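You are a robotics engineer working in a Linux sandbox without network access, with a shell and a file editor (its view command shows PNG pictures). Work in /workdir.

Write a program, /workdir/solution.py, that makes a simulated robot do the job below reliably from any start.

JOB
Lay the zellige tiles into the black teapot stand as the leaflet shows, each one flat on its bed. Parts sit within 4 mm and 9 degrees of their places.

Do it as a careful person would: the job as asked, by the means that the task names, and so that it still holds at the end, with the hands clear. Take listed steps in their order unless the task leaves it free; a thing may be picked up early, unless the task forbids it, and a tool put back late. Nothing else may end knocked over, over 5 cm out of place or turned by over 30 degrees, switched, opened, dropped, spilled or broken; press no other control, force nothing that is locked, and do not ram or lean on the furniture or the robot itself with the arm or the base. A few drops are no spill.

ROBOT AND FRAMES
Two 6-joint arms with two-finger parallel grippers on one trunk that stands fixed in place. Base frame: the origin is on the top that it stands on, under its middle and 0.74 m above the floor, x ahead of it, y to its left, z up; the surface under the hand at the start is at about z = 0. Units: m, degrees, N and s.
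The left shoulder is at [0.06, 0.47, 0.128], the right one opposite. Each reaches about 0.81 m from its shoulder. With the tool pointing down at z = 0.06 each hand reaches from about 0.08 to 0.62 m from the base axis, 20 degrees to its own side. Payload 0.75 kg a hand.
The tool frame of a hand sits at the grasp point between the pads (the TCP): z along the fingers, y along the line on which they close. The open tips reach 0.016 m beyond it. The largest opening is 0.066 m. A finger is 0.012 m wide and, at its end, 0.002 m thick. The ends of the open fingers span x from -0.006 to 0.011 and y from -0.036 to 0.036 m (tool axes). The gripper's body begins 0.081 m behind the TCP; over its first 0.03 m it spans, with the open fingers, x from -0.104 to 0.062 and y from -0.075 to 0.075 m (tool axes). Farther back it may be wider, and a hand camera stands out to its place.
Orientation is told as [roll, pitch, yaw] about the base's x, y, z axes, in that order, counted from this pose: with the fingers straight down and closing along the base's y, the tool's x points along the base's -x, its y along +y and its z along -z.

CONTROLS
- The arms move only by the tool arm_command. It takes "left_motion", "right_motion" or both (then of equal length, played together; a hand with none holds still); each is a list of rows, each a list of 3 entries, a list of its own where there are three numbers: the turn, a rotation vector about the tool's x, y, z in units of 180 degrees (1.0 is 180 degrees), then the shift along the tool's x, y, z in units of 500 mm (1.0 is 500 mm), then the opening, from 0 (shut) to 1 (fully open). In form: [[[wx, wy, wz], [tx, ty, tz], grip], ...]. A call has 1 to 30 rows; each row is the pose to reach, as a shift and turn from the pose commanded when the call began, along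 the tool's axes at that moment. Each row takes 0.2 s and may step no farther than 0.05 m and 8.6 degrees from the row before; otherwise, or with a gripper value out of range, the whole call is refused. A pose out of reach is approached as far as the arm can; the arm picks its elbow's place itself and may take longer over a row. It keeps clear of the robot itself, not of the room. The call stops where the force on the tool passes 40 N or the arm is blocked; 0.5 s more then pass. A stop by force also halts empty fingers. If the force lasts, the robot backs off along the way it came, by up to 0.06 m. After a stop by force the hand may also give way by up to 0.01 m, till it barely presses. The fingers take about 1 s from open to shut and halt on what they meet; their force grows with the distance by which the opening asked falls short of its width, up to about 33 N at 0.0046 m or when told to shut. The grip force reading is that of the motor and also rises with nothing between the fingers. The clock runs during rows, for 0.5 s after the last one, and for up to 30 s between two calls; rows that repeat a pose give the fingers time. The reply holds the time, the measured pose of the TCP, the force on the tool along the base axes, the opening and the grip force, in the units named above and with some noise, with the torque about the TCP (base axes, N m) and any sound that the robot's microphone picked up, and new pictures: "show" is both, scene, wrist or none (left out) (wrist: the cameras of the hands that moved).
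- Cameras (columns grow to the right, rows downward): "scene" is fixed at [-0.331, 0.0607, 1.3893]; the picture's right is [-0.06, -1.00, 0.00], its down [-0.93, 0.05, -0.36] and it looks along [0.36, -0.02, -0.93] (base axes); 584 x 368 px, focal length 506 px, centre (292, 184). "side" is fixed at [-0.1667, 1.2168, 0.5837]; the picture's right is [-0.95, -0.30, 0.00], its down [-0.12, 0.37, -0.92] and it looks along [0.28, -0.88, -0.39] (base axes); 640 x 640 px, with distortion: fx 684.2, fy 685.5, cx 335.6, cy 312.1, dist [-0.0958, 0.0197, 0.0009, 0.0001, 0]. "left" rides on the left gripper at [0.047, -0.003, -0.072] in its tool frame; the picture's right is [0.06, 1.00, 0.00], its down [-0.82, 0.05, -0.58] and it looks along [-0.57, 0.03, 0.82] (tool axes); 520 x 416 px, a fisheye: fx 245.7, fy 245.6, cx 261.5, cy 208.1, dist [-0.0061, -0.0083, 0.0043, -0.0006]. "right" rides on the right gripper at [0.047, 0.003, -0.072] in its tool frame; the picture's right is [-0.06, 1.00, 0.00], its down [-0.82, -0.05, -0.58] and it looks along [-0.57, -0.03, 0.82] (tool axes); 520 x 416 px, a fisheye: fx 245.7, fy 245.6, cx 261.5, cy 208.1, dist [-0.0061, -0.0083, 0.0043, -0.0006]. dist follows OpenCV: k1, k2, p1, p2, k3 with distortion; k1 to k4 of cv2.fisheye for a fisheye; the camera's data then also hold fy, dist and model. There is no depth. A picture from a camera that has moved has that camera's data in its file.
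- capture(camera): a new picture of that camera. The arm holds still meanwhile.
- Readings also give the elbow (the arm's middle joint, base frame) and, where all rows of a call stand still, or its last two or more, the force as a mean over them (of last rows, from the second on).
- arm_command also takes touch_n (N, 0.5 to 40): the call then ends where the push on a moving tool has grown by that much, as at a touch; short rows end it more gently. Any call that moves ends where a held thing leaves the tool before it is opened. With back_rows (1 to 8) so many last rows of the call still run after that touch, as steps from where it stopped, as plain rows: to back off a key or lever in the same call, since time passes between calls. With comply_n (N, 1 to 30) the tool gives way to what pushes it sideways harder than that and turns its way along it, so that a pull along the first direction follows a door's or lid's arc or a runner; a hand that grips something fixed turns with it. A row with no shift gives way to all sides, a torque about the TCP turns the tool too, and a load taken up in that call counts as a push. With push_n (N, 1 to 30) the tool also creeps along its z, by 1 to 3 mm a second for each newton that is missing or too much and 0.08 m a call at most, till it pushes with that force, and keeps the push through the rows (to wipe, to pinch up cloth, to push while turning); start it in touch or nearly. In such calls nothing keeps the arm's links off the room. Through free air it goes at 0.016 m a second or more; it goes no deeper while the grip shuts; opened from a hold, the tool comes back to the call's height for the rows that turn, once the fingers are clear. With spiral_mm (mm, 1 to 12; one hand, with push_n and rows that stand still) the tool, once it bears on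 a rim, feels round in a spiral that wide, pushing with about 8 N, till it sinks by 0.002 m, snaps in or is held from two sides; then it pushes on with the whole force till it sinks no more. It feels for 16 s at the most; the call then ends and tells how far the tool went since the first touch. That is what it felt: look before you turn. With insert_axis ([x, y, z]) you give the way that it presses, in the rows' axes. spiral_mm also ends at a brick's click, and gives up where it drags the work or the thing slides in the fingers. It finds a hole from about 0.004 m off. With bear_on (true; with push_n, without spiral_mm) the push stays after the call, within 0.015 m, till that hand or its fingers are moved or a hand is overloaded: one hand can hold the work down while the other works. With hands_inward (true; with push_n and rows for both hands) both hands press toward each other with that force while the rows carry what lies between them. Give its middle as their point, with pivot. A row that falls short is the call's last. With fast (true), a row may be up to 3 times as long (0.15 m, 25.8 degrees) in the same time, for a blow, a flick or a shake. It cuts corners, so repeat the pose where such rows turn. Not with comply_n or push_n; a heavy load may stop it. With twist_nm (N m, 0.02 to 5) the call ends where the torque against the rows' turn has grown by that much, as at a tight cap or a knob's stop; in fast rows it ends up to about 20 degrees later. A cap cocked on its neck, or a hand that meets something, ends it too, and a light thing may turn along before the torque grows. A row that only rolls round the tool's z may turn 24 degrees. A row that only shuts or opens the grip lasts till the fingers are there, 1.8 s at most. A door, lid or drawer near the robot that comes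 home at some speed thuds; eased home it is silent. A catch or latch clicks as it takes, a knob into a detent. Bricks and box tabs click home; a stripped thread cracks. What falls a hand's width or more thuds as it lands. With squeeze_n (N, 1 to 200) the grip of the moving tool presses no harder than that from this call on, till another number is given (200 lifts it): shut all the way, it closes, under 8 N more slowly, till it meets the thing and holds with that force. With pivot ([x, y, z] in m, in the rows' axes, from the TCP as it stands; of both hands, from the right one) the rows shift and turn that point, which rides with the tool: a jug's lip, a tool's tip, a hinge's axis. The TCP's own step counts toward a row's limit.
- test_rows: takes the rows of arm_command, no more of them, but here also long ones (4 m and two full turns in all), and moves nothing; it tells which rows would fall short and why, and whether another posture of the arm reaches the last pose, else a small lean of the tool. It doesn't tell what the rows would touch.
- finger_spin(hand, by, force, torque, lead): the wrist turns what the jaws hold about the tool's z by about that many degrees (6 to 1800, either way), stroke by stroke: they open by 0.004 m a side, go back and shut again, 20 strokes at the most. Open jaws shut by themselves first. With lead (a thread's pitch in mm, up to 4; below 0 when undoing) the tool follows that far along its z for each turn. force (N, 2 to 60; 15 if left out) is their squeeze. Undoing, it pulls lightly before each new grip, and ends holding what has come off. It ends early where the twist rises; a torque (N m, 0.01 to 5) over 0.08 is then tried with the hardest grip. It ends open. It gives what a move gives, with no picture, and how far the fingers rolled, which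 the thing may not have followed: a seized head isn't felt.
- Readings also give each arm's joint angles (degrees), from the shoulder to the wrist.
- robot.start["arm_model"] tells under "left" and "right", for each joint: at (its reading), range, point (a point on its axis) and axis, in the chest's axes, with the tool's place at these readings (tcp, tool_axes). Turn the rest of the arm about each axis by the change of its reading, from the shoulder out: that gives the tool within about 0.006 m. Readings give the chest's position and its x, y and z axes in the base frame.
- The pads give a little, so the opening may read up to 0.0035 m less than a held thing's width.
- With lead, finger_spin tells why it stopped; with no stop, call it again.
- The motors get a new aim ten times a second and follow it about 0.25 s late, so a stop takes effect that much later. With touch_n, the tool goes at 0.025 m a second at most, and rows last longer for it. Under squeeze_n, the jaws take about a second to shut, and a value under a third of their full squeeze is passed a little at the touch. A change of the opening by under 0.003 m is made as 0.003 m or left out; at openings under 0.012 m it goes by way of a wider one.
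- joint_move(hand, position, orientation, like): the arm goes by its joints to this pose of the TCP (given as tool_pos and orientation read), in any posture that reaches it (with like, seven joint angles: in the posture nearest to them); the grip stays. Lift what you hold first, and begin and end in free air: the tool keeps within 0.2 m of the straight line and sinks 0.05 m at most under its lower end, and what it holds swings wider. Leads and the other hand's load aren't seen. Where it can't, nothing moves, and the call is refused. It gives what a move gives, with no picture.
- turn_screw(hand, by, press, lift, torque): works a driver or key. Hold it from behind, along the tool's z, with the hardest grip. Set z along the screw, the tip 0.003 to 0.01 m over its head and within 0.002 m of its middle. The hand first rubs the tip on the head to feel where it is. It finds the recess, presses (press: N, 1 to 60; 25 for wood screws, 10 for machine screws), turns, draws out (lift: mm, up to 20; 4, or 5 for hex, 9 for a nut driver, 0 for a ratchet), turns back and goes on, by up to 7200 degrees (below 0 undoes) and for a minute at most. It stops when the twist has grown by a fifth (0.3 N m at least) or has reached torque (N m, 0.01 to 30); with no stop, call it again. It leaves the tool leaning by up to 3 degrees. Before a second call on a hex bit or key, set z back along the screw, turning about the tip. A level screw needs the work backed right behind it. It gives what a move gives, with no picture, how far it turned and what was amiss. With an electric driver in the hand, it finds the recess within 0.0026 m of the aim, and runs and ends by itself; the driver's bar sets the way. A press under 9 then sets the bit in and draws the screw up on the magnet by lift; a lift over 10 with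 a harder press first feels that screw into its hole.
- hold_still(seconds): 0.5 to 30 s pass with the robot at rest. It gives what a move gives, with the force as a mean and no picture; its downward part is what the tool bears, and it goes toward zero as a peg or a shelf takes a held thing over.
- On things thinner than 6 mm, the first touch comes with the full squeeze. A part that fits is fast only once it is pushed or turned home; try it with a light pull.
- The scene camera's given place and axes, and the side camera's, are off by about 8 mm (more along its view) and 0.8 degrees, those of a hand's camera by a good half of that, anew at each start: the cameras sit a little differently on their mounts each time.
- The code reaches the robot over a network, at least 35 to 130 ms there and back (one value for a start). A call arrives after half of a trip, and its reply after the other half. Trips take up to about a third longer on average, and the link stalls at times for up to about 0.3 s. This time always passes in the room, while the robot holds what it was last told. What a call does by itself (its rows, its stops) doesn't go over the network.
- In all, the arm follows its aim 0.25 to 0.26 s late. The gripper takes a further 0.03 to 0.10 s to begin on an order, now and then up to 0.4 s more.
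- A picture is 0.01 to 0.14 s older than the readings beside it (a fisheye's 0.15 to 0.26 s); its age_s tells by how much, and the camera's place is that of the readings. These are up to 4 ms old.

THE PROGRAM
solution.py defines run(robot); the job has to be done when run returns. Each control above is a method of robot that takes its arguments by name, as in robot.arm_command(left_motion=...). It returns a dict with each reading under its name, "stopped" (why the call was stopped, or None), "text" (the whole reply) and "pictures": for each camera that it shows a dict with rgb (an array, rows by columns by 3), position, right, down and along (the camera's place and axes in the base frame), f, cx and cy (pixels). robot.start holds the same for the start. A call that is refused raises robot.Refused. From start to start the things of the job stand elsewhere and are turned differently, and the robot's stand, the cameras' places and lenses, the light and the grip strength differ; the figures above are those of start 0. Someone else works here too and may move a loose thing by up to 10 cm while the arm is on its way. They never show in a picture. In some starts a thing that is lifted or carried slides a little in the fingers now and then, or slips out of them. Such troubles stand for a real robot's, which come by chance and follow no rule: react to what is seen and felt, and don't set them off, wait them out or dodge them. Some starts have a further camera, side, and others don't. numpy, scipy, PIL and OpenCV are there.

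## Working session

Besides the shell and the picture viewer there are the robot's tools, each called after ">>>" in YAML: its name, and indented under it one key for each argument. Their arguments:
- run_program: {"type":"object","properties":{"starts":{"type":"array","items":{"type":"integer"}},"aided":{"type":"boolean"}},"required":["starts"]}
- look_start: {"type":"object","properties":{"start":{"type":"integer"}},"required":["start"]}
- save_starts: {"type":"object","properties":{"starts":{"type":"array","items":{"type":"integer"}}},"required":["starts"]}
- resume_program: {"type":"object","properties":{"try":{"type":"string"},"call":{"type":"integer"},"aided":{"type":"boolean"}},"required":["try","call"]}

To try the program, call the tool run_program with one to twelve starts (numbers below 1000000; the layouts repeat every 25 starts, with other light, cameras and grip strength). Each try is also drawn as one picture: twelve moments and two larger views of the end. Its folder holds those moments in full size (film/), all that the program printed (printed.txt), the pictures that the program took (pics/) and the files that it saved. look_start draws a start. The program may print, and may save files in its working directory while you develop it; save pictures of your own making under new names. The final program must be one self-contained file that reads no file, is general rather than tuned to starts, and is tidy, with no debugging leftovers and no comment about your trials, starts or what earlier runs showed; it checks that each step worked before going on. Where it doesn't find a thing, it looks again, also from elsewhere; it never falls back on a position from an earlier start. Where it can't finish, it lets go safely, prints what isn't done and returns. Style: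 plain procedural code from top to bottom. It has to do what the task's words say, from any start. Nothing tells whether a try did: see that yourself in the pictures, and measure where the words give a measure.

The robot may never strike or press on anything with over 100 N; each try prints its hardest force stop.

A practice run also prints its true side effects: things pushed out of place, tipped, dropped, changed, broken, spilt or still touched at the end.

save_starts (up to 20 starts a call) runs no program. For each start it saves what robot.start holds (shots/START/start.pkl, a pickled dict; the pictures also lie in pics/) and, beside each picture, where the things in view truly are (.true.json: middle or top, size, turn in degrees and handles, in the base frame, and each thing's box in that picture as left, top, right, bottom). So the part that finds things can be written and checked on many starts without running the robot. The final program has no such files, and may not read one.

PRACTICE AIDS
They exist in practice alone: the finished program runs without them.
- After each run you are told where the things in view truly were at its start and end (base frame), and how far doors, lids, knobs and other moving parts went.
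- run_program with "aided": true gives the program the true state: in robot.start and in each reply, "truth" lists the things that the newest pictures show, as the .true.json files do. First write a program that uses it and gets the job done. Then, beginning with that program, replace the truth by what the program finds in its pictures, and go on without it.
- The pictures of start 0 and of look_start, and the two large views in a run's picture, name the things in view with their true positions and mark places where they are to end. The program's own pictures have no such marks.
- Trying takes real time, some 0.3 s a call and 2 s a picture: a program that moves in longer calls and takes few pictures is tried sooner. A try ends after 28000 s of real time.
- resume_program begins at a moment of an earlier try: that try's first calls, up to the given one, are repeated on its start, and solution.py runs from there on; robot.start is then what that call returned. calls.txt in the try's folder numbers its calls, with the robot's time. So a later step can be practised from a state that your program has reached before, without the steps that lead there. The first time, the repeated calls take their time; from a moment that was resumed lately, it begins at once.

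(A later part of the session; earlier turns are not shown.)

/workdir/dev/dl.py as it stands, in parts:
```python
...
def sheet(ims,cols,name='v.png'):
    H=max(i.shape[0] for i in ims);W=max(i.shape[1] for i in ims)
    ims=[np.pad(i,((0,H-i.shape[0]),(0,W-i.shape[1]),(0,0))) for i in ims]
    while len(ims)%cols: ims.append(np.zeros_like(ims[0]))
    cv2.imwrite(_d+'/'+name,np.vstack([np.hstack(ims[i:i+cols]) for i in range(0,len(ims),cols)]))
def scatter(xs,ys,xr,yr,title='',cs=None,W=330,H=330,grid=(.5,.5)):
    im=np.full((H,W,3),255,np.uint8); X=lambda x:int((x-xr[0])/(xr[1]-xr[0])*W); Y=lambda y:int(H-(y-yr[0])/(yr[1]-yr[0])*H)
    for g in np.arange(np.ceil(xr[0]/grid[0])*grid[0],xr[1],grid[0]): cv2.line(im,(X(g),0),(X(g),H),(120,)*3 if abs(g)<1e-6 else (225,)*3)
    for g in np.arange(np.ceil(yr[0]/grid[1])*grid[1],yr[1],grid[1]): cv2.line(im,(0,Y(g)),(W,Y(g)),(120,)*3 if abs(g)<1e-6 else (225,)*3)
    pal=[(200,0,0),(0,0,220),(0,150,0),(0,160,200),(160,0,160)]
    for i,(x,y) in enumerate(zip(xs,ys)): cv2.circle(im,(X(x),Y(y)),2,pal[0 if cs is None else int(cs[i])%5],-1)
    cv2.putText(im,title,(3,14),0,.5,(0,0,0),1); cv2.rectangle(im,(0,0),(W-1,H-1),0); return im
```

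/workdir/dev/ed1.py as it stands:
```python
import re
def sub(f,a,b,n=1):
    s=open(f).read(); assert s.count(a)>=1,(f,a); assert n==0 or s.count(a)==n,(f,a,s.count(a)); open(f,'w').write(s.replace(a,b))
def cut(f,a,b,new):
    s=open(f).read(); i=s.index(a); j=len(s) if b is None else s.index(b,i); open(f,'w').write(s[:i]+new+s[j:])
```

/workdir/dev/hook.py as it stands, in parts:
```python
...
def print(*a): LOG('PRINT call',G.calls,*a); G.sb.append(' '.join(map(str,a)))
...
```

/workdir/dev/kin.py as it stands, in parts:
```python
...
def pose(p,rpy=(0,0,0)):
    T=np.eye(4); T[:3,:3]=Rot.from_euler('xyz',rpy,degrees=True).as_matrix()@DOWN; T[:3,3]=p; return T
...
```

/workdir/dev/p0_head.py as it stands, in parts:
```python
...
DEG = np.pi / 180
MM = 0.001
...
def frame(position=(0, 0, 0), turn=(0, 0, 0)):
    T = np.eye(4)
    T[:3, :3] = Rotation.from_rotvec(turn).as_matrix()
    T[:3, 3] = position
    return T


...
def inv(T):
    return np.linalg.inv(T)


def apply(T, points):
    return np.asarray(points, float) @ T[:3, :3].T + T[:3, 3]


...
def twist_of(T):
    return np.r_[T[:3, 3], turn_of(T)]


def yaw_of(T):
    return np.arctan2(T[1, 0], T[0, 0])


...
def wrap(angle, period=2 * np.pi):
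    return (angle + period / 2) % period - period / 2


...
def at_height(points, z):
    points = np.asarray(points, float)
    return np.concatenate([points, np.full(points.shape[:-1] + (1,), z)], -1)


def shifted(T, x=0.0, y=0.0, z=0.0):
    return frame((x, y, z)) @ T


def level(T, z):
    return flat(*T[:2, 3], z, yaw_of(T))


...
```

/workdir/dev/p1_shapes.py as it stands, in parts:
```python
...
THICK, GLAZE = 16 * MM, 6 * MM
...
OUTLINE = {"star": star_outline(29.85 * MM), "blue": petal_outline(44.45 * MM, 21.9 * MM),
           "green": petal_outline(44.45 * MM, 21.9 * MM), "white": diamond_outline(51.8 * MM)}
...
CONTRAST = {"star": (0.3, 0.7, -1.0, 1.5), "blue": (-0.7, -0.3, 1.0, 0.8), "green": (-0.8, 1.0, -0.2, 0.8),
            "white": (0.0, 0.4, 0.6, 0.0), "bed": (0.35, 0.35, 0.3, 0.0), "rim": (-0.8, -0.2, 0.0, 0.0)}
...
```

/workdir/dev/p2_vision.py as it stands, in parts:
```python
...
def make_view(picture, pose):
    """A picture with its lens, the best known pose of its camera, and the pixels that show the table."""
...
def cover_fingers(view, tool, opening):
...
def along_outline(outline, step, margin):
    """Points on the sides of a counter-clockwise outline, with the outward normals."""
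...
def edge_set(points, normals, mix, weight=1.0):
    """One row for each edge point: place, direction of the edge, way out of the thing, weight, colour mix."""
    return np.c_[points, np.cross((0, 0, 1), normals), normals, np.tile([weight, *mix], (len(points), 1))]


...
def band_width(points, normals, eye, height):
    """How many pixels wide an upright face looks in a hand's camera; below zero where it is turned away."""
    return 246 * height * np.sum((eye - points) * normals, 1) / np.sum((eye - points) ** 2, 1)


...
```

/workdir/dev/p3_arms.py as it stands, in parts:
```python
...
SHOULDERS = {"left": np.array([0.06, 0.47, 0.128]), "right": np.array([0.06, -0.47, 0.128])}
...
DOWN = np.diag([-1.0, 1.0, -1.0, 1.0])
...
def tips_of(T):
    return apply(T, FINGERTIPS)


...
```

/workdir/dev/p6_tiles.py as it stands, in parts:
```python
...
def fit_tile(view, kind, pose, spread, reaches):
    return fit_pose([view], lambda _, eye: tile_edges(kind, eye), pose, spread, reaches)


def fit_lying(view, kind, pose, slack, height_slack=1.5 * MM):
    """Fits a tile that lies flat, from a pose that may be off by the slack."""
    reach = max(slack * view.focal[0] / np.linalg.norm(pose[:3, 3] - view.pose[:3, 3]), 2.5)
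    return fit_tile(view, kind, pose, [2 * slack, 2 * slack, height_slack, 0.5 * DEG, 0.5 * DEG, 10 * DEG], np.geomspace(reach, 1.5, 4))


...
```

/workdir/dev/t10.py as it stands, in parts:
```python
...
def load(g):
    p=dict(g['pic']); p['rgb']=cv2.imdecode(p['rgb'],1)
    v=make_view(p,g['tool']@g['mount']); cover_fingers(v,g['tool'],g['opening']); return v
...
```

View /workdir/dev/v.png

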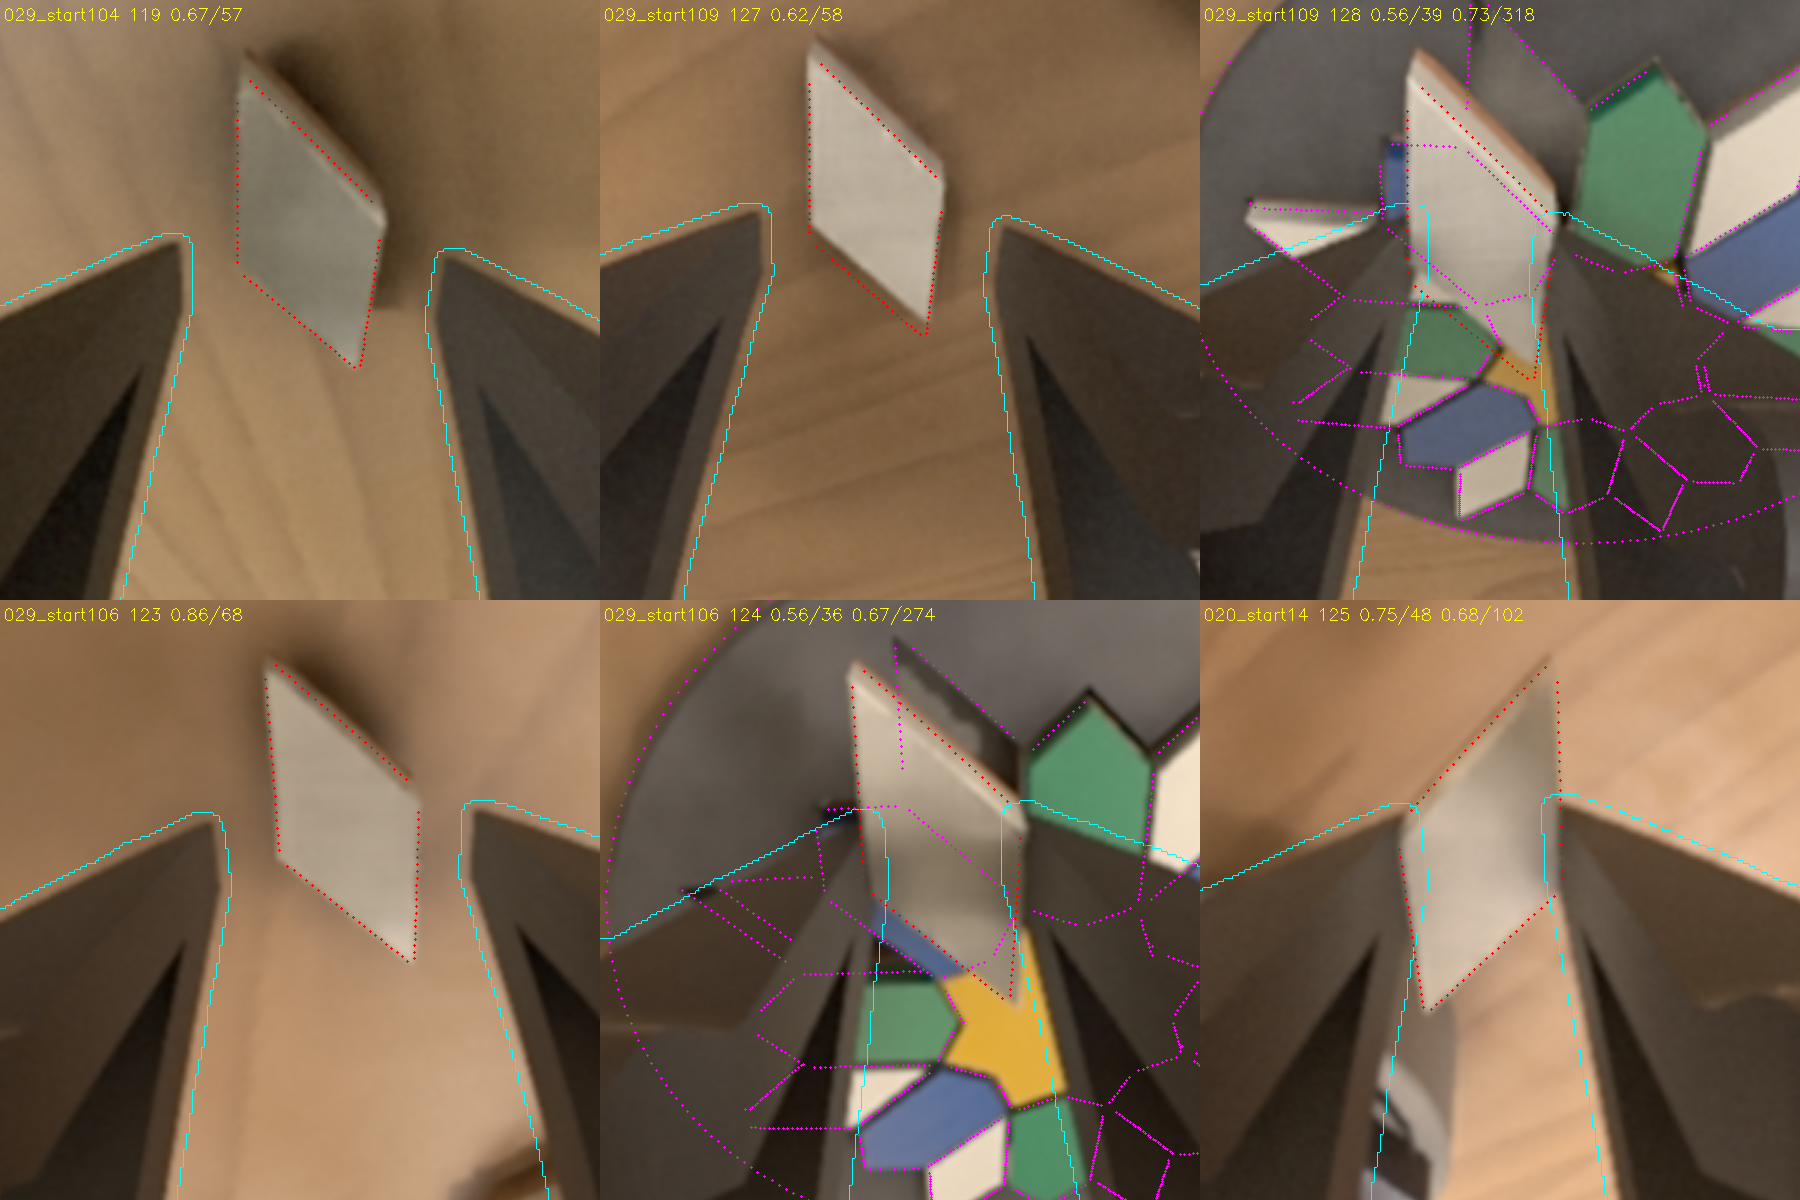

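```bash
cd /workdir/dev; cat > t29.py <<'EOF'
from dl import *
# collects pick/held cases with truth
cases=[]
for d in sorted(sum((glob.glob('../runs/'+p) for p in sys.argv[1:]),[])):
    try: P=pickle.load(open(d+'/pics.pkl','rb'))
    except Exception: continue
    for i,g in enumerate(P):
        if not g['load'] or not g['truth'] or len(g['fits'])!=2 or P[i-1]['load'] or len(P[i-1]['fits'])!=1: continue
        kind=g['load'][0]; nm={'star':'star','white':'diam'}.get(kind,'peta'); H=[]
        for h in P[i:i+3]:
            if not h['load'] or len(h['fits'])!=2: break
            st=[t for t in h['truth'] if 'stand' in t['name']]; tr=[t for t in h['truth'] if nm in t['name'] and t['centre'][2]>.03]
            if not st or not tr: break
            c=apply(h['fits'][0][0][0],(0,0,-THICK/2)); S=h['fits'][1][0][0]
            t=min(tr,key=lambda t:np.linalg.norm(t['centre']-c))
            true=apply(S,level(S,0)[:3,:3].T@(np.array(t['centre'])-st[0]['centre']+[0,0,.013]))
            H.append(dict(pic=h['pic'],tool=h['tool'],mount=h['mount'],opening=h['opening'],true=true,old=h['fits'][0][0][0]))
        if not H: continue
        k={x:P[i-1][x] for x in('pic','tool','mount','opening','arm')}; k['used']=P[i-1]['fits'][-1][0][0]
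        j={x:P[i-2][x] for x in('pic','tool','mount','opening','arm')}
        cases.append(dict(name=f'{d[8:]}:{i}',kind=kind,gripped=g['load'][1],pick=k,hover=j,held=H))
pickle.dump(cases,open('t29.pkl','wb')); print(len(cases),{k:sum(c['kind']==k for c in cases) for k in OUTLINE})
EOF
ls ../runs | cut -c1-3 | uniq -c | tail -14 | tr '\n' ' '; python t29.py '029_*' '020_*' '019_*' '018_*' '017_*'
cat > t30.py <<'EOF'
from dl import *
C=[c for c in pickle.load(open('t29.pkl','rb')) if c['kind'] in sys.argv[1].split(',')]
def mv(g):
    p=dict(g['pic']); p['rgb']=cv2.imdecode(p['rgb'],1); v=make_view(p,g['tool']@g['mount']); cover_fingers(v,g['tool'],g['opening']); return v
for c in C:
    c['v0']=mv(c['hover']); c['v1']=mv(c['pick']); c['held']=c['held'][:2]
    for h in c['held']: h['v']=mv(h)
V={}
def tile_edges(kind, eye):
    points, normals = along_outline(OUTLINE[kind], 1.2 * MM, 1.5 * MM)
    top, seam = at_height(points, 0), at_height(points, -GLAZE)
    band = band_width(top, normals, eye, GLAZE)
    return np.concatenate([edge_set(top[band < 0.3], normals[band < 0.3], V['top'] or CONTRAST[kind]),
                           edge_set(seam[band > 2], normals[band > 2], V['mix'] or CONTRAST[kind], V['w'])])
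def trial(**k):
    V.update(dict(mix=None,top=None,w=.5,hs=.7,sinks=np.arange(-1,5),zs=.1,pen=.78),**k); R=[]
    for c in C:
        kind=c['kind']; used=level(c['pick']['used'],c['pick']['used'][2,3])
        p0=fit_lying(c['v0'],kind,level(used,THICK),3*MM).pose
        f=fit_lying(c['v1'],kind,level(p0,p0[2,3]),2.5*MM,V['hs']*MM); new=level(f.pose,f.pose[2,3])
        d=twist_of(inv(used)@new)[:3]; d=c['gripped'][:3,:3]@d*(1,0,1); gripped=frame(d)@c['gripped']
        for n,h in enumerate(c['held']):
            tool=h['tool']; options=[]
            for sink in V['sinks']*1.5*MM:
                start=shifted(tool@gripped,z=-sink)
                fit=fit_tile(h['v'],kind,start,[2*MM,2*MM,V['zs']*MM,.7*DEG,.7*DEG,2*DEG],(5,3.5,2.5,1.5))
                along=(fit.pose[:3,3]-start[:3,3])@tool[:3,0]
                options.append((fit.count*np.exp(-(along/(3*MM))**2)*(V['pen'] if sink else 1),fit))
            fit=max(options,key=lambda o:o[0])[1]
            E=lambda T:(h['true']-apply(T,(0,0,-THICK/2)))@level(tool,0)[:3,:3]*1000
            R.append((*E(fit.pose),*E(tool@gripped),fit.share,f.share))
    R=np.array(R); print(k,'\n   held mean',R[:,:3].mean(0),'sd',R[:,:3].std(0),'n>2',(np.abs(R[:,:3])>2).sum(0),'n>3',(np.abs(R[:,:3])>3).sum(0),'| grip mean',R[:,[3,5]].mean(0),'sd',R[:,[3,5]].std(0),'n>2',(np.abs(R[:,[3,5]])>2).sum(0),'| shares',np.percentile(R[:,6],[0,5,50]),np.percentile(R[:,7],[0,5,50]),len(R),flush=True)
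    return R
exec(sys.argv[2])
EOF
time python t30.py white 'trial(); trial(mix=(-0.85,0,1,0)); trial(mix=(-0.6,0,1,0))' & python t30.py white 'trial(mix=(-1.2,0,1.5,0),w=1); trial(mix=(-0.85,0,1,0),hs=1.5,w=1);trial(mix=(-0.85,0,1,0),w=.2)'; wait
```

```text
      1 016       1 017       4 018       6 019      12 020      10 021       1 022       6 023       3 024       6 025       6 026       6 027       1 028      12 029 Traceback (most recent call last):
  File "/workdir/dev/t29.py", line 8, in <module>
    if not g['load'] or not g['truth'] or len(g['fits'])!=2 or P[i-1]['load'] or len(P[i-1]['fits'])!=1: continue
           ~^^^^^^^^
KeyError: 'load'
Traceback (most recent call last):
  File "/workdir/dev/t30.py", line 2, in <module>
    C=[c for c in pickle.load(open('t29.pkl','rb')) if c['kind'] in sys.argv[1].split(',')]
                              ~~~~^^^^^^^^^^^^^^^^
FileNotFoundError: [Errno 2] No such file or directory: 't29.pkl'
Traceback (most recent call last):
  File "/workdir/dev/t30.py", line 2, in <module>
    C=[c for c in pickle.load(open('t29.pkl','rb')) if c['kind'] in sys.argv[1].split(',')]
                              ~~~~^^^^^^^^^^^^^^^^
FileNotFoundError: [Errno 2] No such file or directory: 't29.pkl'

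real	0m0.562s
user	0m0.497s
sys	0m0.059s
```

```bash
cd /workdir/dev; sed -i "s/if not g\['load'\] or not g\['truth'\]/if not g.get('load') or not g['truth']/" t29.py; python t29.py '029_*' '020_*' '019_*' '021_*' '026_*' '027_*'; export OMP_NUM_THREADS=1; (time python t30.py white 'trial(); trial(mix=(-0.85,0,1,0)); trial(mix=(-0.6,0,1,0))') > o1.txt 2>&1 & python t30.py white 'trial(mix=(-1.2,0,1.5,0),w=1); trial(mix=(-0.85,0,1,0),hs=1.5,w=1);trial(mix=(-0.85,0,1,0),w=.2)'; wait; cat o1.txt
```

```text
554 {'star': 45, 'blue': 129, 'green': 127, 'white': 253}
bash: line 200:  7951 Killed                     python t30.py white 'trial(); trial(mix=(-0.85,0,1,0)); trial(mix=(-0.6,0,1,0))'

real	0m19.135s
user	0m8.008s
sys	0m3.445sbash:  7950 Killed                     python t30.py white 'trial(mix=(-1.2,0,1.5,0),w=1); trial(mix=(-0.85,0,1,0),hs=1.5,w=1);trial(mix=(-0.85,0,1,0),w=.2)'
```

```bash
cd /workdir/dev; free -g | head -2; cat > t30.py <<'EOF'
from dl import *
C=[c for c in pickle.load(open('t29.pkl','rb')) if c['kind'] in sys.argv[1].split(',')]
def mv(g):
    p=dict(g['pic']); p['rgb']=cv2.imdecode(p['rgb'],1); v=make_view(p,g['tool']@g['mount']); cover_fingers(v,g['tool'],g['opening']); return v
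V={}
def tile_edges(kind, eye):
    points, normals = along_outline(OUTLINE[kind], 1.2 * MM, 1.5 * MM)
    top, seam = at_height(points, 0), at_height(points, -GLAZE)
    band = band_width(top, normals, eye, GLAZE)
    return np.concatenate([edge_set(top[band < 0.3], normals[band < 0.3], V['top'] or CONTRAST[kind]),
                           edge_set(seam[band > 2], normals[band > 2], V['mix'] or CONTRAST[kind], V['w'])])
def one(c,v0,v1,vs,k):
    V.update(dict(mix=None,top=None,w=.5,hs=.7,sinks=np.arange(-1,5),zs=.1,pen=.78,slack=2.5),**k); R=[]
    kind=c['kind']; used=level(c['pick']['used'],c['pick']['used'][2,3])
    p0=fit_lying(v0,kind,level(used,THICK),3*MM).pose
    f=fit_lying(v1,kind,level(p0,p0[2,3]),V['slack']*MM,V['hs']*MM); new=level(f.pose,f.pose[2,3])
    d=twist_of(inv(used)@new)[:3]; d=c['gripped'][:3,:3]@d*(1,0,1); gripped=frame(d)@c['gripped']
    for h,v in zip(c['held'],vs):
        tool=h['tool']; options=[]
        for sink in V['sinks']*1.5*MM:
            start=shifted(tool@gripped,z=-sink)
            fit=fit_tile(v,kind,start,[2*MM,2*MM,V['zs']*MM,.7*DEG,.7*DEG,2*DEG],(5,3.5,2.5,1.5))
            along=(fit.pose[:3,3]-start[:3,3])@tool[:3,0]
            options.append((fit.count*np.exp(-(along/(3*MM))**2)*(V['pen'] if sink else 1),fit))
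        fit=max(options,key=lambda o:o[0])[1]
        E=lambda T:(h['true']-apply(T,(0,0,-THICK/2)))@level(tool,0)[:3,:3]*1000
        R.append((*E(fit.pose),*E(tool@gripped),fit.share,f.share))
    return R
K=eval(sys.argv[2]); RR=[[] for k in K]; N=[]
for c in C:
    v0,v1,vs=mv(c['hover']),mv(c['pick']),[mv(h) for h in c['held'][1:2] or c['held']]; c['held']=c['held'][1:2] or c['held']; N.append(c['name'])
    for R,k in zip(RR,K): R+=one(c,v0,v1,vs,k)
for R,k in zip(RR,K):
    R=np.array(R); print(k,'\n   held mean',R[:,:3].mean(0),'sd',R[:,:3].std(0),'n>2',(np.abs(R[:,:3])>2).sum(0),'n>3',(np.abs(R[:,:3])>3).sum(0),'| grip mean',R[:,[3,5]].mean(0),'sd',R[:,[3,5]].std(0),'n>2',(np.abs(R[:,[3,5]])>2).sum(0),'| shares',np.percentile(R[:,6],[0,5,50]),np.percentile(R[:,7],[0,5,50]),len(R),flush=True)
    if len(sys.argv)>3:
        for n,r in zip(N,R):
            if np.abs(r[:3]).max()>2.3: print('     ',n,r.round(1))
EOF
export OMP_NUM_THREADS=1; (time python t30.py white '[{},dict(mix=(-0.85,0,1,0)),dict(mix=(-0.6,0,1,0))]') > o1.txt 2>&1 & python t30.py white '[dict(mix=(-1.2,0,1.5,0),w=1),dict(mix=(-0.85,0,1,0),hs=1.5,w=1),dict(mix=(-0.85,0,1,0),w=.2)]'; wait; cat o1.txt
```

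```text
               total        used        free      shared  buff/cache   available
Mem:               3           0           3           0           0           3
{'mix': (-1.2, 0, 1.5, 0), 'w': 1} 
   held mean [ 0.32 -0.01  0.22] sd [0.84 0.76 0.89] n>2 [9 1 9] n>3 [3 0 2] | grip mean [0.42 0.35] sd [0.77 0.93] n>2 [ 5 14] | shares [0.53 0.75 0.87] [0.62 0.84 0.96] 253
{'mix': (-0.85, 0, 1, 0), 'hs': 1.5, 'w': 1} 
   held mean [ 0.33 -0.01  0.24] sd [0.85 0.77 0.91] n>2 [ 9  1 10] n>3 [3 0 2] | grip mean [0.44 0.39] sd [0.77 0.9 ] n>2 [ 5 13] | shares [0.58 0.75 0.86] [0.65 0.85 0.97] 253
{'mix': (-0.85, 0, 1, 0), 'w': 0.2} 
   held mean [ 0.32 -0.01  0.22] sd [0.84 0.76 0.89] n>2 [9 1 9] n>3 [3 0 2] | grip mean [0.42 0.35] sd [0.77 0.93] n>2 [ 5 14] | shares [0.53 0.75 0.87] [0.62 0.84 0.96] 253
{} 
   held mean [ 0.32 -0.01  0.22] sd [0.84 0.76 0.89] n>2 [9 1 9] n>3 [3 0 2] | grip mean [0.42 0.35] sd [0.77 0.93] n>2 [ 5 14] | shares [0.53 0.75 0.87] [0.62 0.84 0.96] 253
{'mix': (-0.85, 0, 1, 0)} 
   held mean [ 0.32 -0.01  0.22] sd [0.84 0.76 0.89] n>2 [9 1 9] n>3 [3 0 2] | grip mean [0.42 0.35] sd [0.77 0.93] n>2 [ 5 14] | shares [0.53 0.75 0.87] [0.62 0.84 0.96] 253
{'mix': (-0.6, 0, 1, 0)} 
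   held mean [ 0.32 -0.01  0.22] sd [0.84 0.76 0.89] n>2 [9 1 9] n>3 [3 0 2] | grip mean [0.42 0.35] sd [0.77 0.93] n>2 [ 5 14] | shares [0.53 0.75 0.87] [0.62 0.84 0.96] 253

real	1m23.426s
user	1m21.166s
sys	0m1.005s
```

```bash
cd /workdir/dev; sed -i 's/^def one(c/import dl; dl.tile_edges=tile_edges\ndef one(c/' t30.py
export OMP_NUM_THREADS=1; (time python t30.py white '[dict(mix=(-1,0,1,0)),dict(mix=(-0.85,0,1,0)),dict(mix=(-0.6,0,1,0))]') > o1.txt 2>&1 & python t30.py white '[dict(mix=(-1.2,0,1.5,0),w=1),dict(mix=(-0.85,0,1,0),hs=1.5,w=1),dict(mix=(-0.85,0,1,0),w=.2)]'; wait; cat o1.txt
```

```text
{'mix': (-1.2, 0, 1.5, 0), 'w': 1} 
   held mean [ 0.76 -0.    0.81] sd [0.84 0.74 0.99] n>2 [16  1 24] n>3 [6 0 6] | grip mean [0.73 0.69] sd [0.96 1.1 ] n>2 [20 27] | shares [0.56 0.65 0.93] [0.56 0.71 0.81] 253
{'mix': (-0.85, 0, 1, 0), 'hs': 1.5, 'w': 1} 
   held mean [ 0.94 -0.01  1.08] sd [0.89 0.75 1.  ] n>2 [25  1 38] n>3 [ 8  0 10] | grip mean [0.89 0.96] sd [0.93 1.12] n>2 [23 39] | shares [0.41 0.62 0.9 ] [0.54 0.7  0.82] 253
{'mix': (-0.85, 0, 1, 0), 'w': 0.2} 
   held mean [ 0.6  -0.01  0.56] sd [0.73 0.76 0.85] n>2 [ 6  1 12] n>3 [1 0 1] | grip mean [0.5  0.46] sd [0.76 0.97] n>2 [ 4 17] | shares [0.57 0.84 0.93] [0.68 0.86 0.93] 253
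{'mix': (-1, 0, 1, 0)} 
   held mean [0.61 0.   0.57] sd [0.72 0.76 0.87] n>2 [ 8  1 13] n>3 [1 0 1] | grip mean [0.51 0.47] sd [0.77 0.98] n>2 [ 4 17] | shares [0.49 0.74 0.83] [0.62 0.79 0.85] 253
{'mix': (-0.85, 0, 1, 0)} 
   held mean [ 0.64 -0.    0.62] sd [0.7  0.76 0.88] n>2 [ 7  1 12] n>3 [1 0 1] | grip mean [0.54 0.51] sd [0.76 0.99] n>2 [ 5 16] | shares [0.51 0.75 0.91] [0.62 0.79 0.85] 253
{'mix': (-0.6, 0, 1, 0)} 
   held mean [ 0.56 -0.01  0.57] sd [0.72 0.75 0.86] n>2 [ 7  1 14] n>3 [3 0 3] | grip mean [0.53 0.49] sd [0.78 0.97] n>2 [ 7 16] | shares [0.6  0.77 0.94] [0.62 0.81 0.93] 253

real	1m18.629s
user	1m17.266s
sys	0m0.529s
```

```bash
cd /workdir/dev; cat > t31.py <<'EOF'
from dl import *
C=pickle.load(open('t29.pkl','rb')); R=[]
for c in C:
    h=c['held'][0]; pk=c['pick']; e=(h['true']-apply(h['tool']@c['gripped'],(0,0,-THICK/2)))[2]
    tp=tips_of(pk['tool']); d=tp[:2]-SHOULDERS[pk['arm']][:2]; b=np.arctan2(d[1],d[0]); yaw=wrap(yaw_of(pk['tool']@DOWN)-b)
    R.append((np.linalg.norm(d),(pk['used'][2,3]+e-THICK)*1000,(pk['used'][2,3]-THICK)*1000,list(OUTLINE).index(c['kind']),b*(1 if pk['arm']=='left' else -1),np.cos(yaw),np.sin(yaw),hash(c['name'].split(':')[0]+pk['arm'])%100000))
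R=np.array(R); R=R[(R[:,3]>0)&(np.abs(R[:,1])<6)]
def reg(cols,name):
    A=np.stack(cols,1); x=np.linalg.lstsq(A,R[:,1],rcond=None)[0]; r=R[:,1]-A@x
    w=np.concatenate([r[R[:,7]==k]-r[R[:,7]==k].mean() for k in set(R[:,7]) if (R[:,7]==k).sum()>3])
    print(name,x,'sd',r.std().round(2),'within',w.std().round(2)); return r
o=np.ones(len(R)); reg([o],'const'); reg([o,R[:,0]-.35],'lin'); r=reg([o,R[:,0]-.35,(R[:,0]-.35)**2],'quad'); reg([o,R[:,0]-.35,(R[:,0]-.35)**2,R[:,4],R[:,5],R[:,6]],'more')
for k in(1,2,3):
    m=R[:,3]==k; print(k,'true-used',(R[m,1]-R[m,2]).mean(),(R[m,1]-R[m,2]).std(),'true-quad',r[m].mean(),r[m].std())
sheet([scatter(R[:,0],R[:,1],(.1,.7),(-5,5),'true height vs reach',R[:,3],500,500,(.1,1)),scatter(R[:,0],R[:,1]-R[:,2],(.1,.7),(-5,5),'true-used vs reach',R[:,3],500,500,(.1,1))],2)
EOF
python t31.py; python t30.py white '[dict(mix=(-0.85,0,1,0),w=.2)]' v
```

```text
const [0.08] sd 1.38 within 1.25
lin [0.01 3.22] sd 1.33 within 1.18
quad [-0.2   2.26 17.38] sd 1.31 within 1.15
more [-0.7   1.62 14.76 -0.44  0.36  0.02] sd 1.28 within 1.12
1 true-used -0.23794270420191707 0.8096586491488916 true-quad 0.24480863520344304 1.1973492128889391
2 true-used 0.23205080886027135 0.7708351567630805 true-quad 0.022399276930907163 1.3605166823591082
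3 true-used 0.5287795879658053 0.9046552185655743 true-quad -0.13606728107300137 1.3238533891103907
{'mix': (-0.85, 0, 1, 0), 'w': 0.2} 
   held mean [ 0.6  -0.01  0.56] sd [0.73 0.76 0.85] n>2 [ 6  1 12] n>3 [1 0 1] | grip mean [0.5  0.46] sd [0.76 0.97] n>2 [ 4 17] | shares [0.57 0.84 0.93] [0.68 0.86 0.93] 253
      019_start12:116 [ 1.2  1.   2.6  1.   0.7 -0.4  1.   1. ]
      019_start12:122 [ 1.3  0.2  2.5  1.2  0.3 -2.   0.9  1. ]
      020_start14:125 [ 3.3 -1.3 -0.6  3.5 -1.3 -0.6  0.7  0.9]
      020_start16:117 [2.4 0.6 2.6 2.2 0.8 2.6 0.9 0.9]
      027_start36:240 [ 2.3 -0.6  0.4  1.5 -0.7  0.4  1.   0.9]
      029_start104:120 [ 2.5 -0.2  2.7  2.  -0.3  2.7  0.8  0.7]
      029_start105:92 [ 0.8  2.6  1.8 -0.1  2.5  1.8  1.   1. ]
      029_start108:115 [-0.1 -0.5  2.5 -0.2 -0.5  2.5  0.9  0.9]
      029_start110:116 [ 0.9  0.6  3.2 -0.2  0.4  0.2  1.   0.9]
      029_start111:83 [ 1.5 -0.5  2.3  1.3 -0.6  2.3  0.9  0.9]
```

View /workdir/dev/v.png

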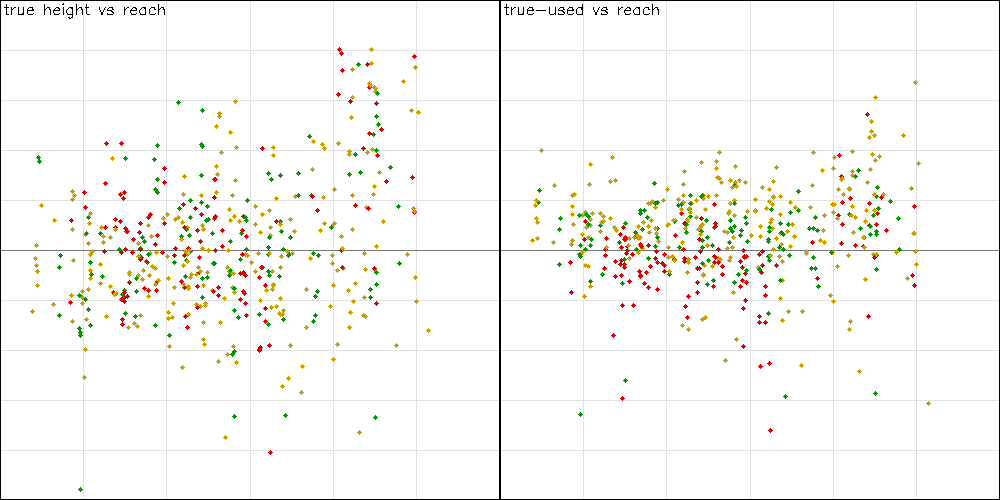

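```bash
cd /workdir/dev; python - <<'EOF'
from ed1 import *
cut('t30.py','def tile_edges','import dl;','''def tile_edges(kind, eye):
    points, normals = along_outline(OUTLINE[kind], 1.2 * MM, 1.5 * MM)
    points = points - V['inset']*MM*normals[:,:2]
    top, seam = at_height(points, 0), at_height(points, -V['gl']*MM)
    band = band_width(top, normals, eye, GLAZE)
    S=[edge_set(top[band < 0.3], normals[band < 0.3], V['top'] or CONTRAST[kind]), edge_set(seam[band > 2], normals[band > 2], V['mix'] or CONTRAST[kind], V['w'])]
    if V['w2']: S.append(edge_set(seam[band > 2], normals[band > 2], CONTRAST[kind], V['w2']))
    return np.concatenate(S)
''')
sub('t30.py','V.update(dict(mix=None,','V.update(dict(inset=0,gl=6,w2=0,mix=None,')
EOF
export OMP_NUM_THREADS=1; M='mix=(-0.85,0,1,0)'; python t30.py white "[dict($M,w=.3,w2=.3),dict($M,w=.3,inset=.08),dict($M,w=.3,gl=5.3),dict($M,w=.5,gl=5.3,hs=1.2)]" > o1.txt 2>&1 & python t30.py white "[dict($M,w=.3,w2=.3,inset=.08),dict(mix=(-.7,0,1,0),w=.5,inset=.08),dict($M,w=.3,gl=6.6),dict($M,w=.3,inset=.08,sinks=np.arange(-2,5),zs=.5)]"; wait; cat o1.txt
```

```text
{'mix': (-0.85, 0, 1, 0), 'w': 0.3, 'w2': 0.3, 'inset': 0.08} 
   held mean [ 0.29 -0.02  0.03] sd [0.8  0.77 1.2 ] n>2 [ 8  1 13] n>3 [2 0 5] | grip mean [ 0.29 -0.09] sd [0.82 1.  ] n>2 [ 7 16] | shares [0.39 0.72 0.85] [0.6 0.8 0.9] 253
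{'mix': (-0.7, 0, 1, 0), 'w': 0.5, 'inset': 0.08} 
   held mean [ 0.36 -0.01  0.11] sd [0.76 0.75 0.87] n>2 [6 1 8] n>3 [4 0 2] | grip mean [ 0.36 -0.01] sd [0.81 0.99] n>2 [ 6 15] | shares [0.6  0.76 0.93] [0.61 0.81 0.89] 253
{'mix': (-0.85, 0, 1, 0), 'w': 0.3, 'gl': 6.6} 
   held mean [ 0.69 -0.01  0.67] sd [0.73 0.76 0.87] n>2 [ 8  1 14] n>3 [1 0 1] | grip mean [0.52 0.48] sd [0.77 0.98] n>2 [ 6 17] | shares [0.55 0.81 0.91] [0.66 0.83 0.9 ] 253
{'mix': (-0.85, 0, 1, 0), 'w': 0.3, 'inset': 0.08, 'sinks': array([-2, -1,  0,  1,  2,  3,  4]), 'zs': 0.5} 
   held mean [ 0.35 -0.01  0.05] sd [0.71 0.76 0.82] n>2 [3 1 5] n>3 [1 0 0] | grip mean [ 0.33 -0.03] sd [0.77 0.98] n>2 [ 4 14] | shares [0.52 0.8  0.93] [0.65 0.84 0.91] 253
{'mix': (-0.85, 0, 1, 0), 'w': 0.3, 'w2': 0.3} 
   held mean [ 0.52 -0.01  0.51] sd [0.75 0.76 1.07] n>2 [8 1 9] n>3 [2 0 4] | grip mean [0.48 0.43] sd [0.79 0.96] n>2 [ 6 14] | shares [0.48 0.73 0.85] [0.62 0.8  0.9 ] 253
{'mix': (-0.85, 0, 1, 0), 'w': 0.3, 'inset': 0.08} 
   held mean [ 0.36 -0.01  0.06] sd [0.73 0.77 0.85] n>2 [5 1 6] n>3 [1 0 1] | grip mean [ 0.33 -0.03] sd [0.77 0.98] n>2 [ 4 14] | shares [0.52 0.8  0.93] [0.65 0.84 0.91] 253
{'mix': (-0.85, 0, 1, 0), 'w': 0.3, 'gl': 5.3} 
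   held mean [ 0.51 -0.01  0.46] sd [0.74 0.77 0.87] n>2 [ 5  1 12] n>3 [1 0 1] | grip mean [0.5  0.46] sd [0.76 0.97] n>2 [ 4 17] | shares [0.54 0.8  0.92] [0.66 0.84 0.91] 253
{'mix': (-0.85, 0, 1, 0), 'w': 0.5, 'gl': 5.3, 'hs': 1.2} 
   held mean [ 0.6  -0.01  0.63] sd [0.72 0.76 0.84] n>2 [ 8  1 18] n>3 [1 0 1] | grip mean [0.6  0.61] sd [0.75 0.94] n>2 [ 8 20] | shares [0.5  0.74 0.9 ] [0.62 0.8  0.87] 253
```

```bash
cd /workdir/dev; export OMP_NUM_THREADS=1; M='mix=(-0.85,0,1,0)'; S='sinks=np.arange(-2,5)'; (python t30.py green "[{},dict($S,zs=.5),dict($S,zs=.5,inset=.05),dict($S,zs=.5,w=.3)]"; python t30.py star "[{},dict($S,zs=.5),dict($S,zs=.5,w=.3)]") > o1.txt 2>&1 & python t30.py blue "[{},dict($S,zs=.5),dict($S,zs=.5,w=.3)]"; python t30.py white "[dict($M,w=.3,inset=.08,$S,zs=1),dict($M,w=.3,inset=.08,$S,zs=.5,pen=.85)]" v; wait; cat o1.txt
```

```text
{} 
   held mean [-0.16  0.11  0.11] sd [0.65 0.6  0.66] n>2 [2 0 2] n>3 [0 0 0] | grip mean [-0.21 -0.04] sd [0.62 0.83] n>2 [1 6] | shares [0.7  0.77 0.93] [0.83 0.85 0.9 ] 129
{'sinks': array([-2, -1,  0,  1,  2,  3,  4]), 'zs': 0.5} 
   held mean [-0.12  0.11  0.16] sd [0.62 0.6  0.57] n>2 [2 0 2] n>3 [0 0 0] | grip mean [-0.21 -0.04] sd [0.62 0.83] n>2 [1 6] | shares [0.73 0.79 0.95] [0.83 0.85 0.9 ] 129
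{'sinks': array([-2, -1,  0,  1,  2,  3,  4]), 'zs': 0.5, 'w': 0.3} 
   held mean [-0.12  0.12  0.16] sd [0.59 0.61 0.53] n>2 [1 0 2] n>3 [0 0 0] | grip mean [-0.22 -0.06] sd [0.6  0.81] n>2 [0 6] | shares [0.77 0.83 0.94] [0.8  0.9  0.94] 129
{'mix': (-0.85, 0, 1, 0), 'w': 0.3, 'inset': 0.08, 'sinks': array([-2, -1,  0,  1,  2,  3,  4]), 'zs': 1} 
   held mean [ 0.33 -0.01  0.01] sd [0.69 0.76 0.75] n>2 [3 1 4] n>3 [1 0 0] | grip mean [ 0.33 -0.03] sd [0.77 0.98] n>2 [ 4 14] | shares [0.52 0.81 0.94] [0.65 0.84 0.91] 253
      020_start14:125 [ 3.2 -1.4 -0.9  3.3 -1.3 -1.2  0.7  0.9]
      020_start6:120 [-0.2 -0.3 -2.6  1.9 -0.3 -2.9  0.9  0.9]
      029_start104:120 [ 2.6 -0.2  2.7  2.6 -0.3  3.1  0.8  0.6]
      029_start105:92 [ 0.3  2.5  0.8 -0.5  2.5  1.1  1.   1. ]
{'mix': (-0.85, 0, 1, 0), 'w': 0.3, 'inset': 0.08, 'sinks': array([-2, -1,  0,  1,  2,  3,  4]), 'zs': 0.5, 'pen': 0.85} 
   held mean [ 0.36 -0.01  0.06] sd [0.7  0.76 0.82] n>2 [3 1 5] n>3 [1 0 0] | grip mean [ 0.33 -0.03] sd [0.77 0.98] n>2 [ 4 14] | shares [0.52 0.8  0.94] [0.65 0.84 0.91] 253
      020_start14:125 [ 3.  -1.3 -1.1  3.3 -1.3 -1.2  0.7  0.9]
      020_start16:117 [2.3 0.6 2.3 2.3 0.8 2.4 0.9 0.9]
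      020_start6:120 [-0.2 -0.4 -2.9  1.9 -0.3 -2.9  0.9  0.9]
      029_start104:120 [ 2.9 -0.2  3.   2.6 -0.3  3.1  0.8  0.6]
      029_start105:92 [ 0.3  2.5  0.9 -0.5  2.5  1.1  1.   1. ]
      029_start110:116 [ 0.8  0.6  2.5 -0.3  0.4 -0.3  1.   1. ]
{} 
   held mean [ 0.05 -0.07  0.51] sd [0.6  0.65 0.6 ] n>2 [1 1 2] n>3 [1 0 1] | grip mean [0.01 0.32] sd [0.6  0.77] n>2 [1 4] | shares [0.6  0.75 0.91] [0.74 0.85 0.91] 127
{'sinks': array([-2, -1,  0,  1,  2,  3,  4]), 'zs': 0.5} 
   held mean [ 0.02 -0.07  0.47] sd [0.48 0.65 0.53] n>2 [1 1 1] n>3 [0 0 0] | grip mean [0.01 0.32] sd [0.6  0.77] n>2 [1 4] | shares [0.61 0.76 0.94] [0.74 0.85 0.91] 127
{'sinks': array([-2, -1,  0,  1,  2,  3,  4]), 'zs': 0.5, 'inset': 0.05} 
   held mean [-0.18 -0.07  0.13] sd [0.51 0.65 0.55] n>2 [1 1 1] n>3 [0 0 0] | grip mean [-0.21 -0.09] sd [0.63 0.79] n>2 [1 4] | shares [0.59 0.75 0.94] [0.74 0.85 0.91] 127
{'sinks': array([-2, -1,  0,  1,  2,  3,  4]), 'zs': 0.5, 'w': 0.3} 
   held mean [ 0.02 -0.07  0.46] sd [0.49 0.65 0.49] n>2 [1 1 0] n>3 [0 0 0] | grip mean [-0.    0.31] sd [0.6  0.76] n>2 [1 4] | shares [0.62 0.8  0.94] [0.73 0.9  0.94] 127
{} 
   held mean [-0.12 -0.03  0.38] sd [0.62 0.35 0.6 ] n>2 [0 0 1] n>3 [0 0 0] | grip mean [-0.05  0.51] sd [0.7  0.45] n>2 [0 0] | shares [0.69 0.72 0.81] [0.85 0.85 0.91] 45
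{'sinks': array([-2, -1,  0,  1,  2,  3,  4]), 'zs': 0.5} 
   held mean [-0.06 -0.04  0.44] sd [0.54 0.36 0.5 ] n>2 [0 0 1] n>3 [0 0 0] | grip mean [-0.05  0.51] sd [0.7  0.45] n>2 [0 0] | shares [0.69 0.77 0.81] [0.85 0.85 0.91] 45
{'sinks': array([-2, -1,  0,  1,  2,  3,  4]), 'zs': 0.5, 'w': 0.3} 
   held mean [ 0.04 -0.04  0.53] sd [0.52 0.36 0.46] n>2 [0 0 1] n>3 [0 0 0] | grip mean [-0.03  0.53] sd [0.69 0.44] n>2 [0 0] | shares [0.69 0.81 0.87] [0.89 0.9  0.94] 45
```

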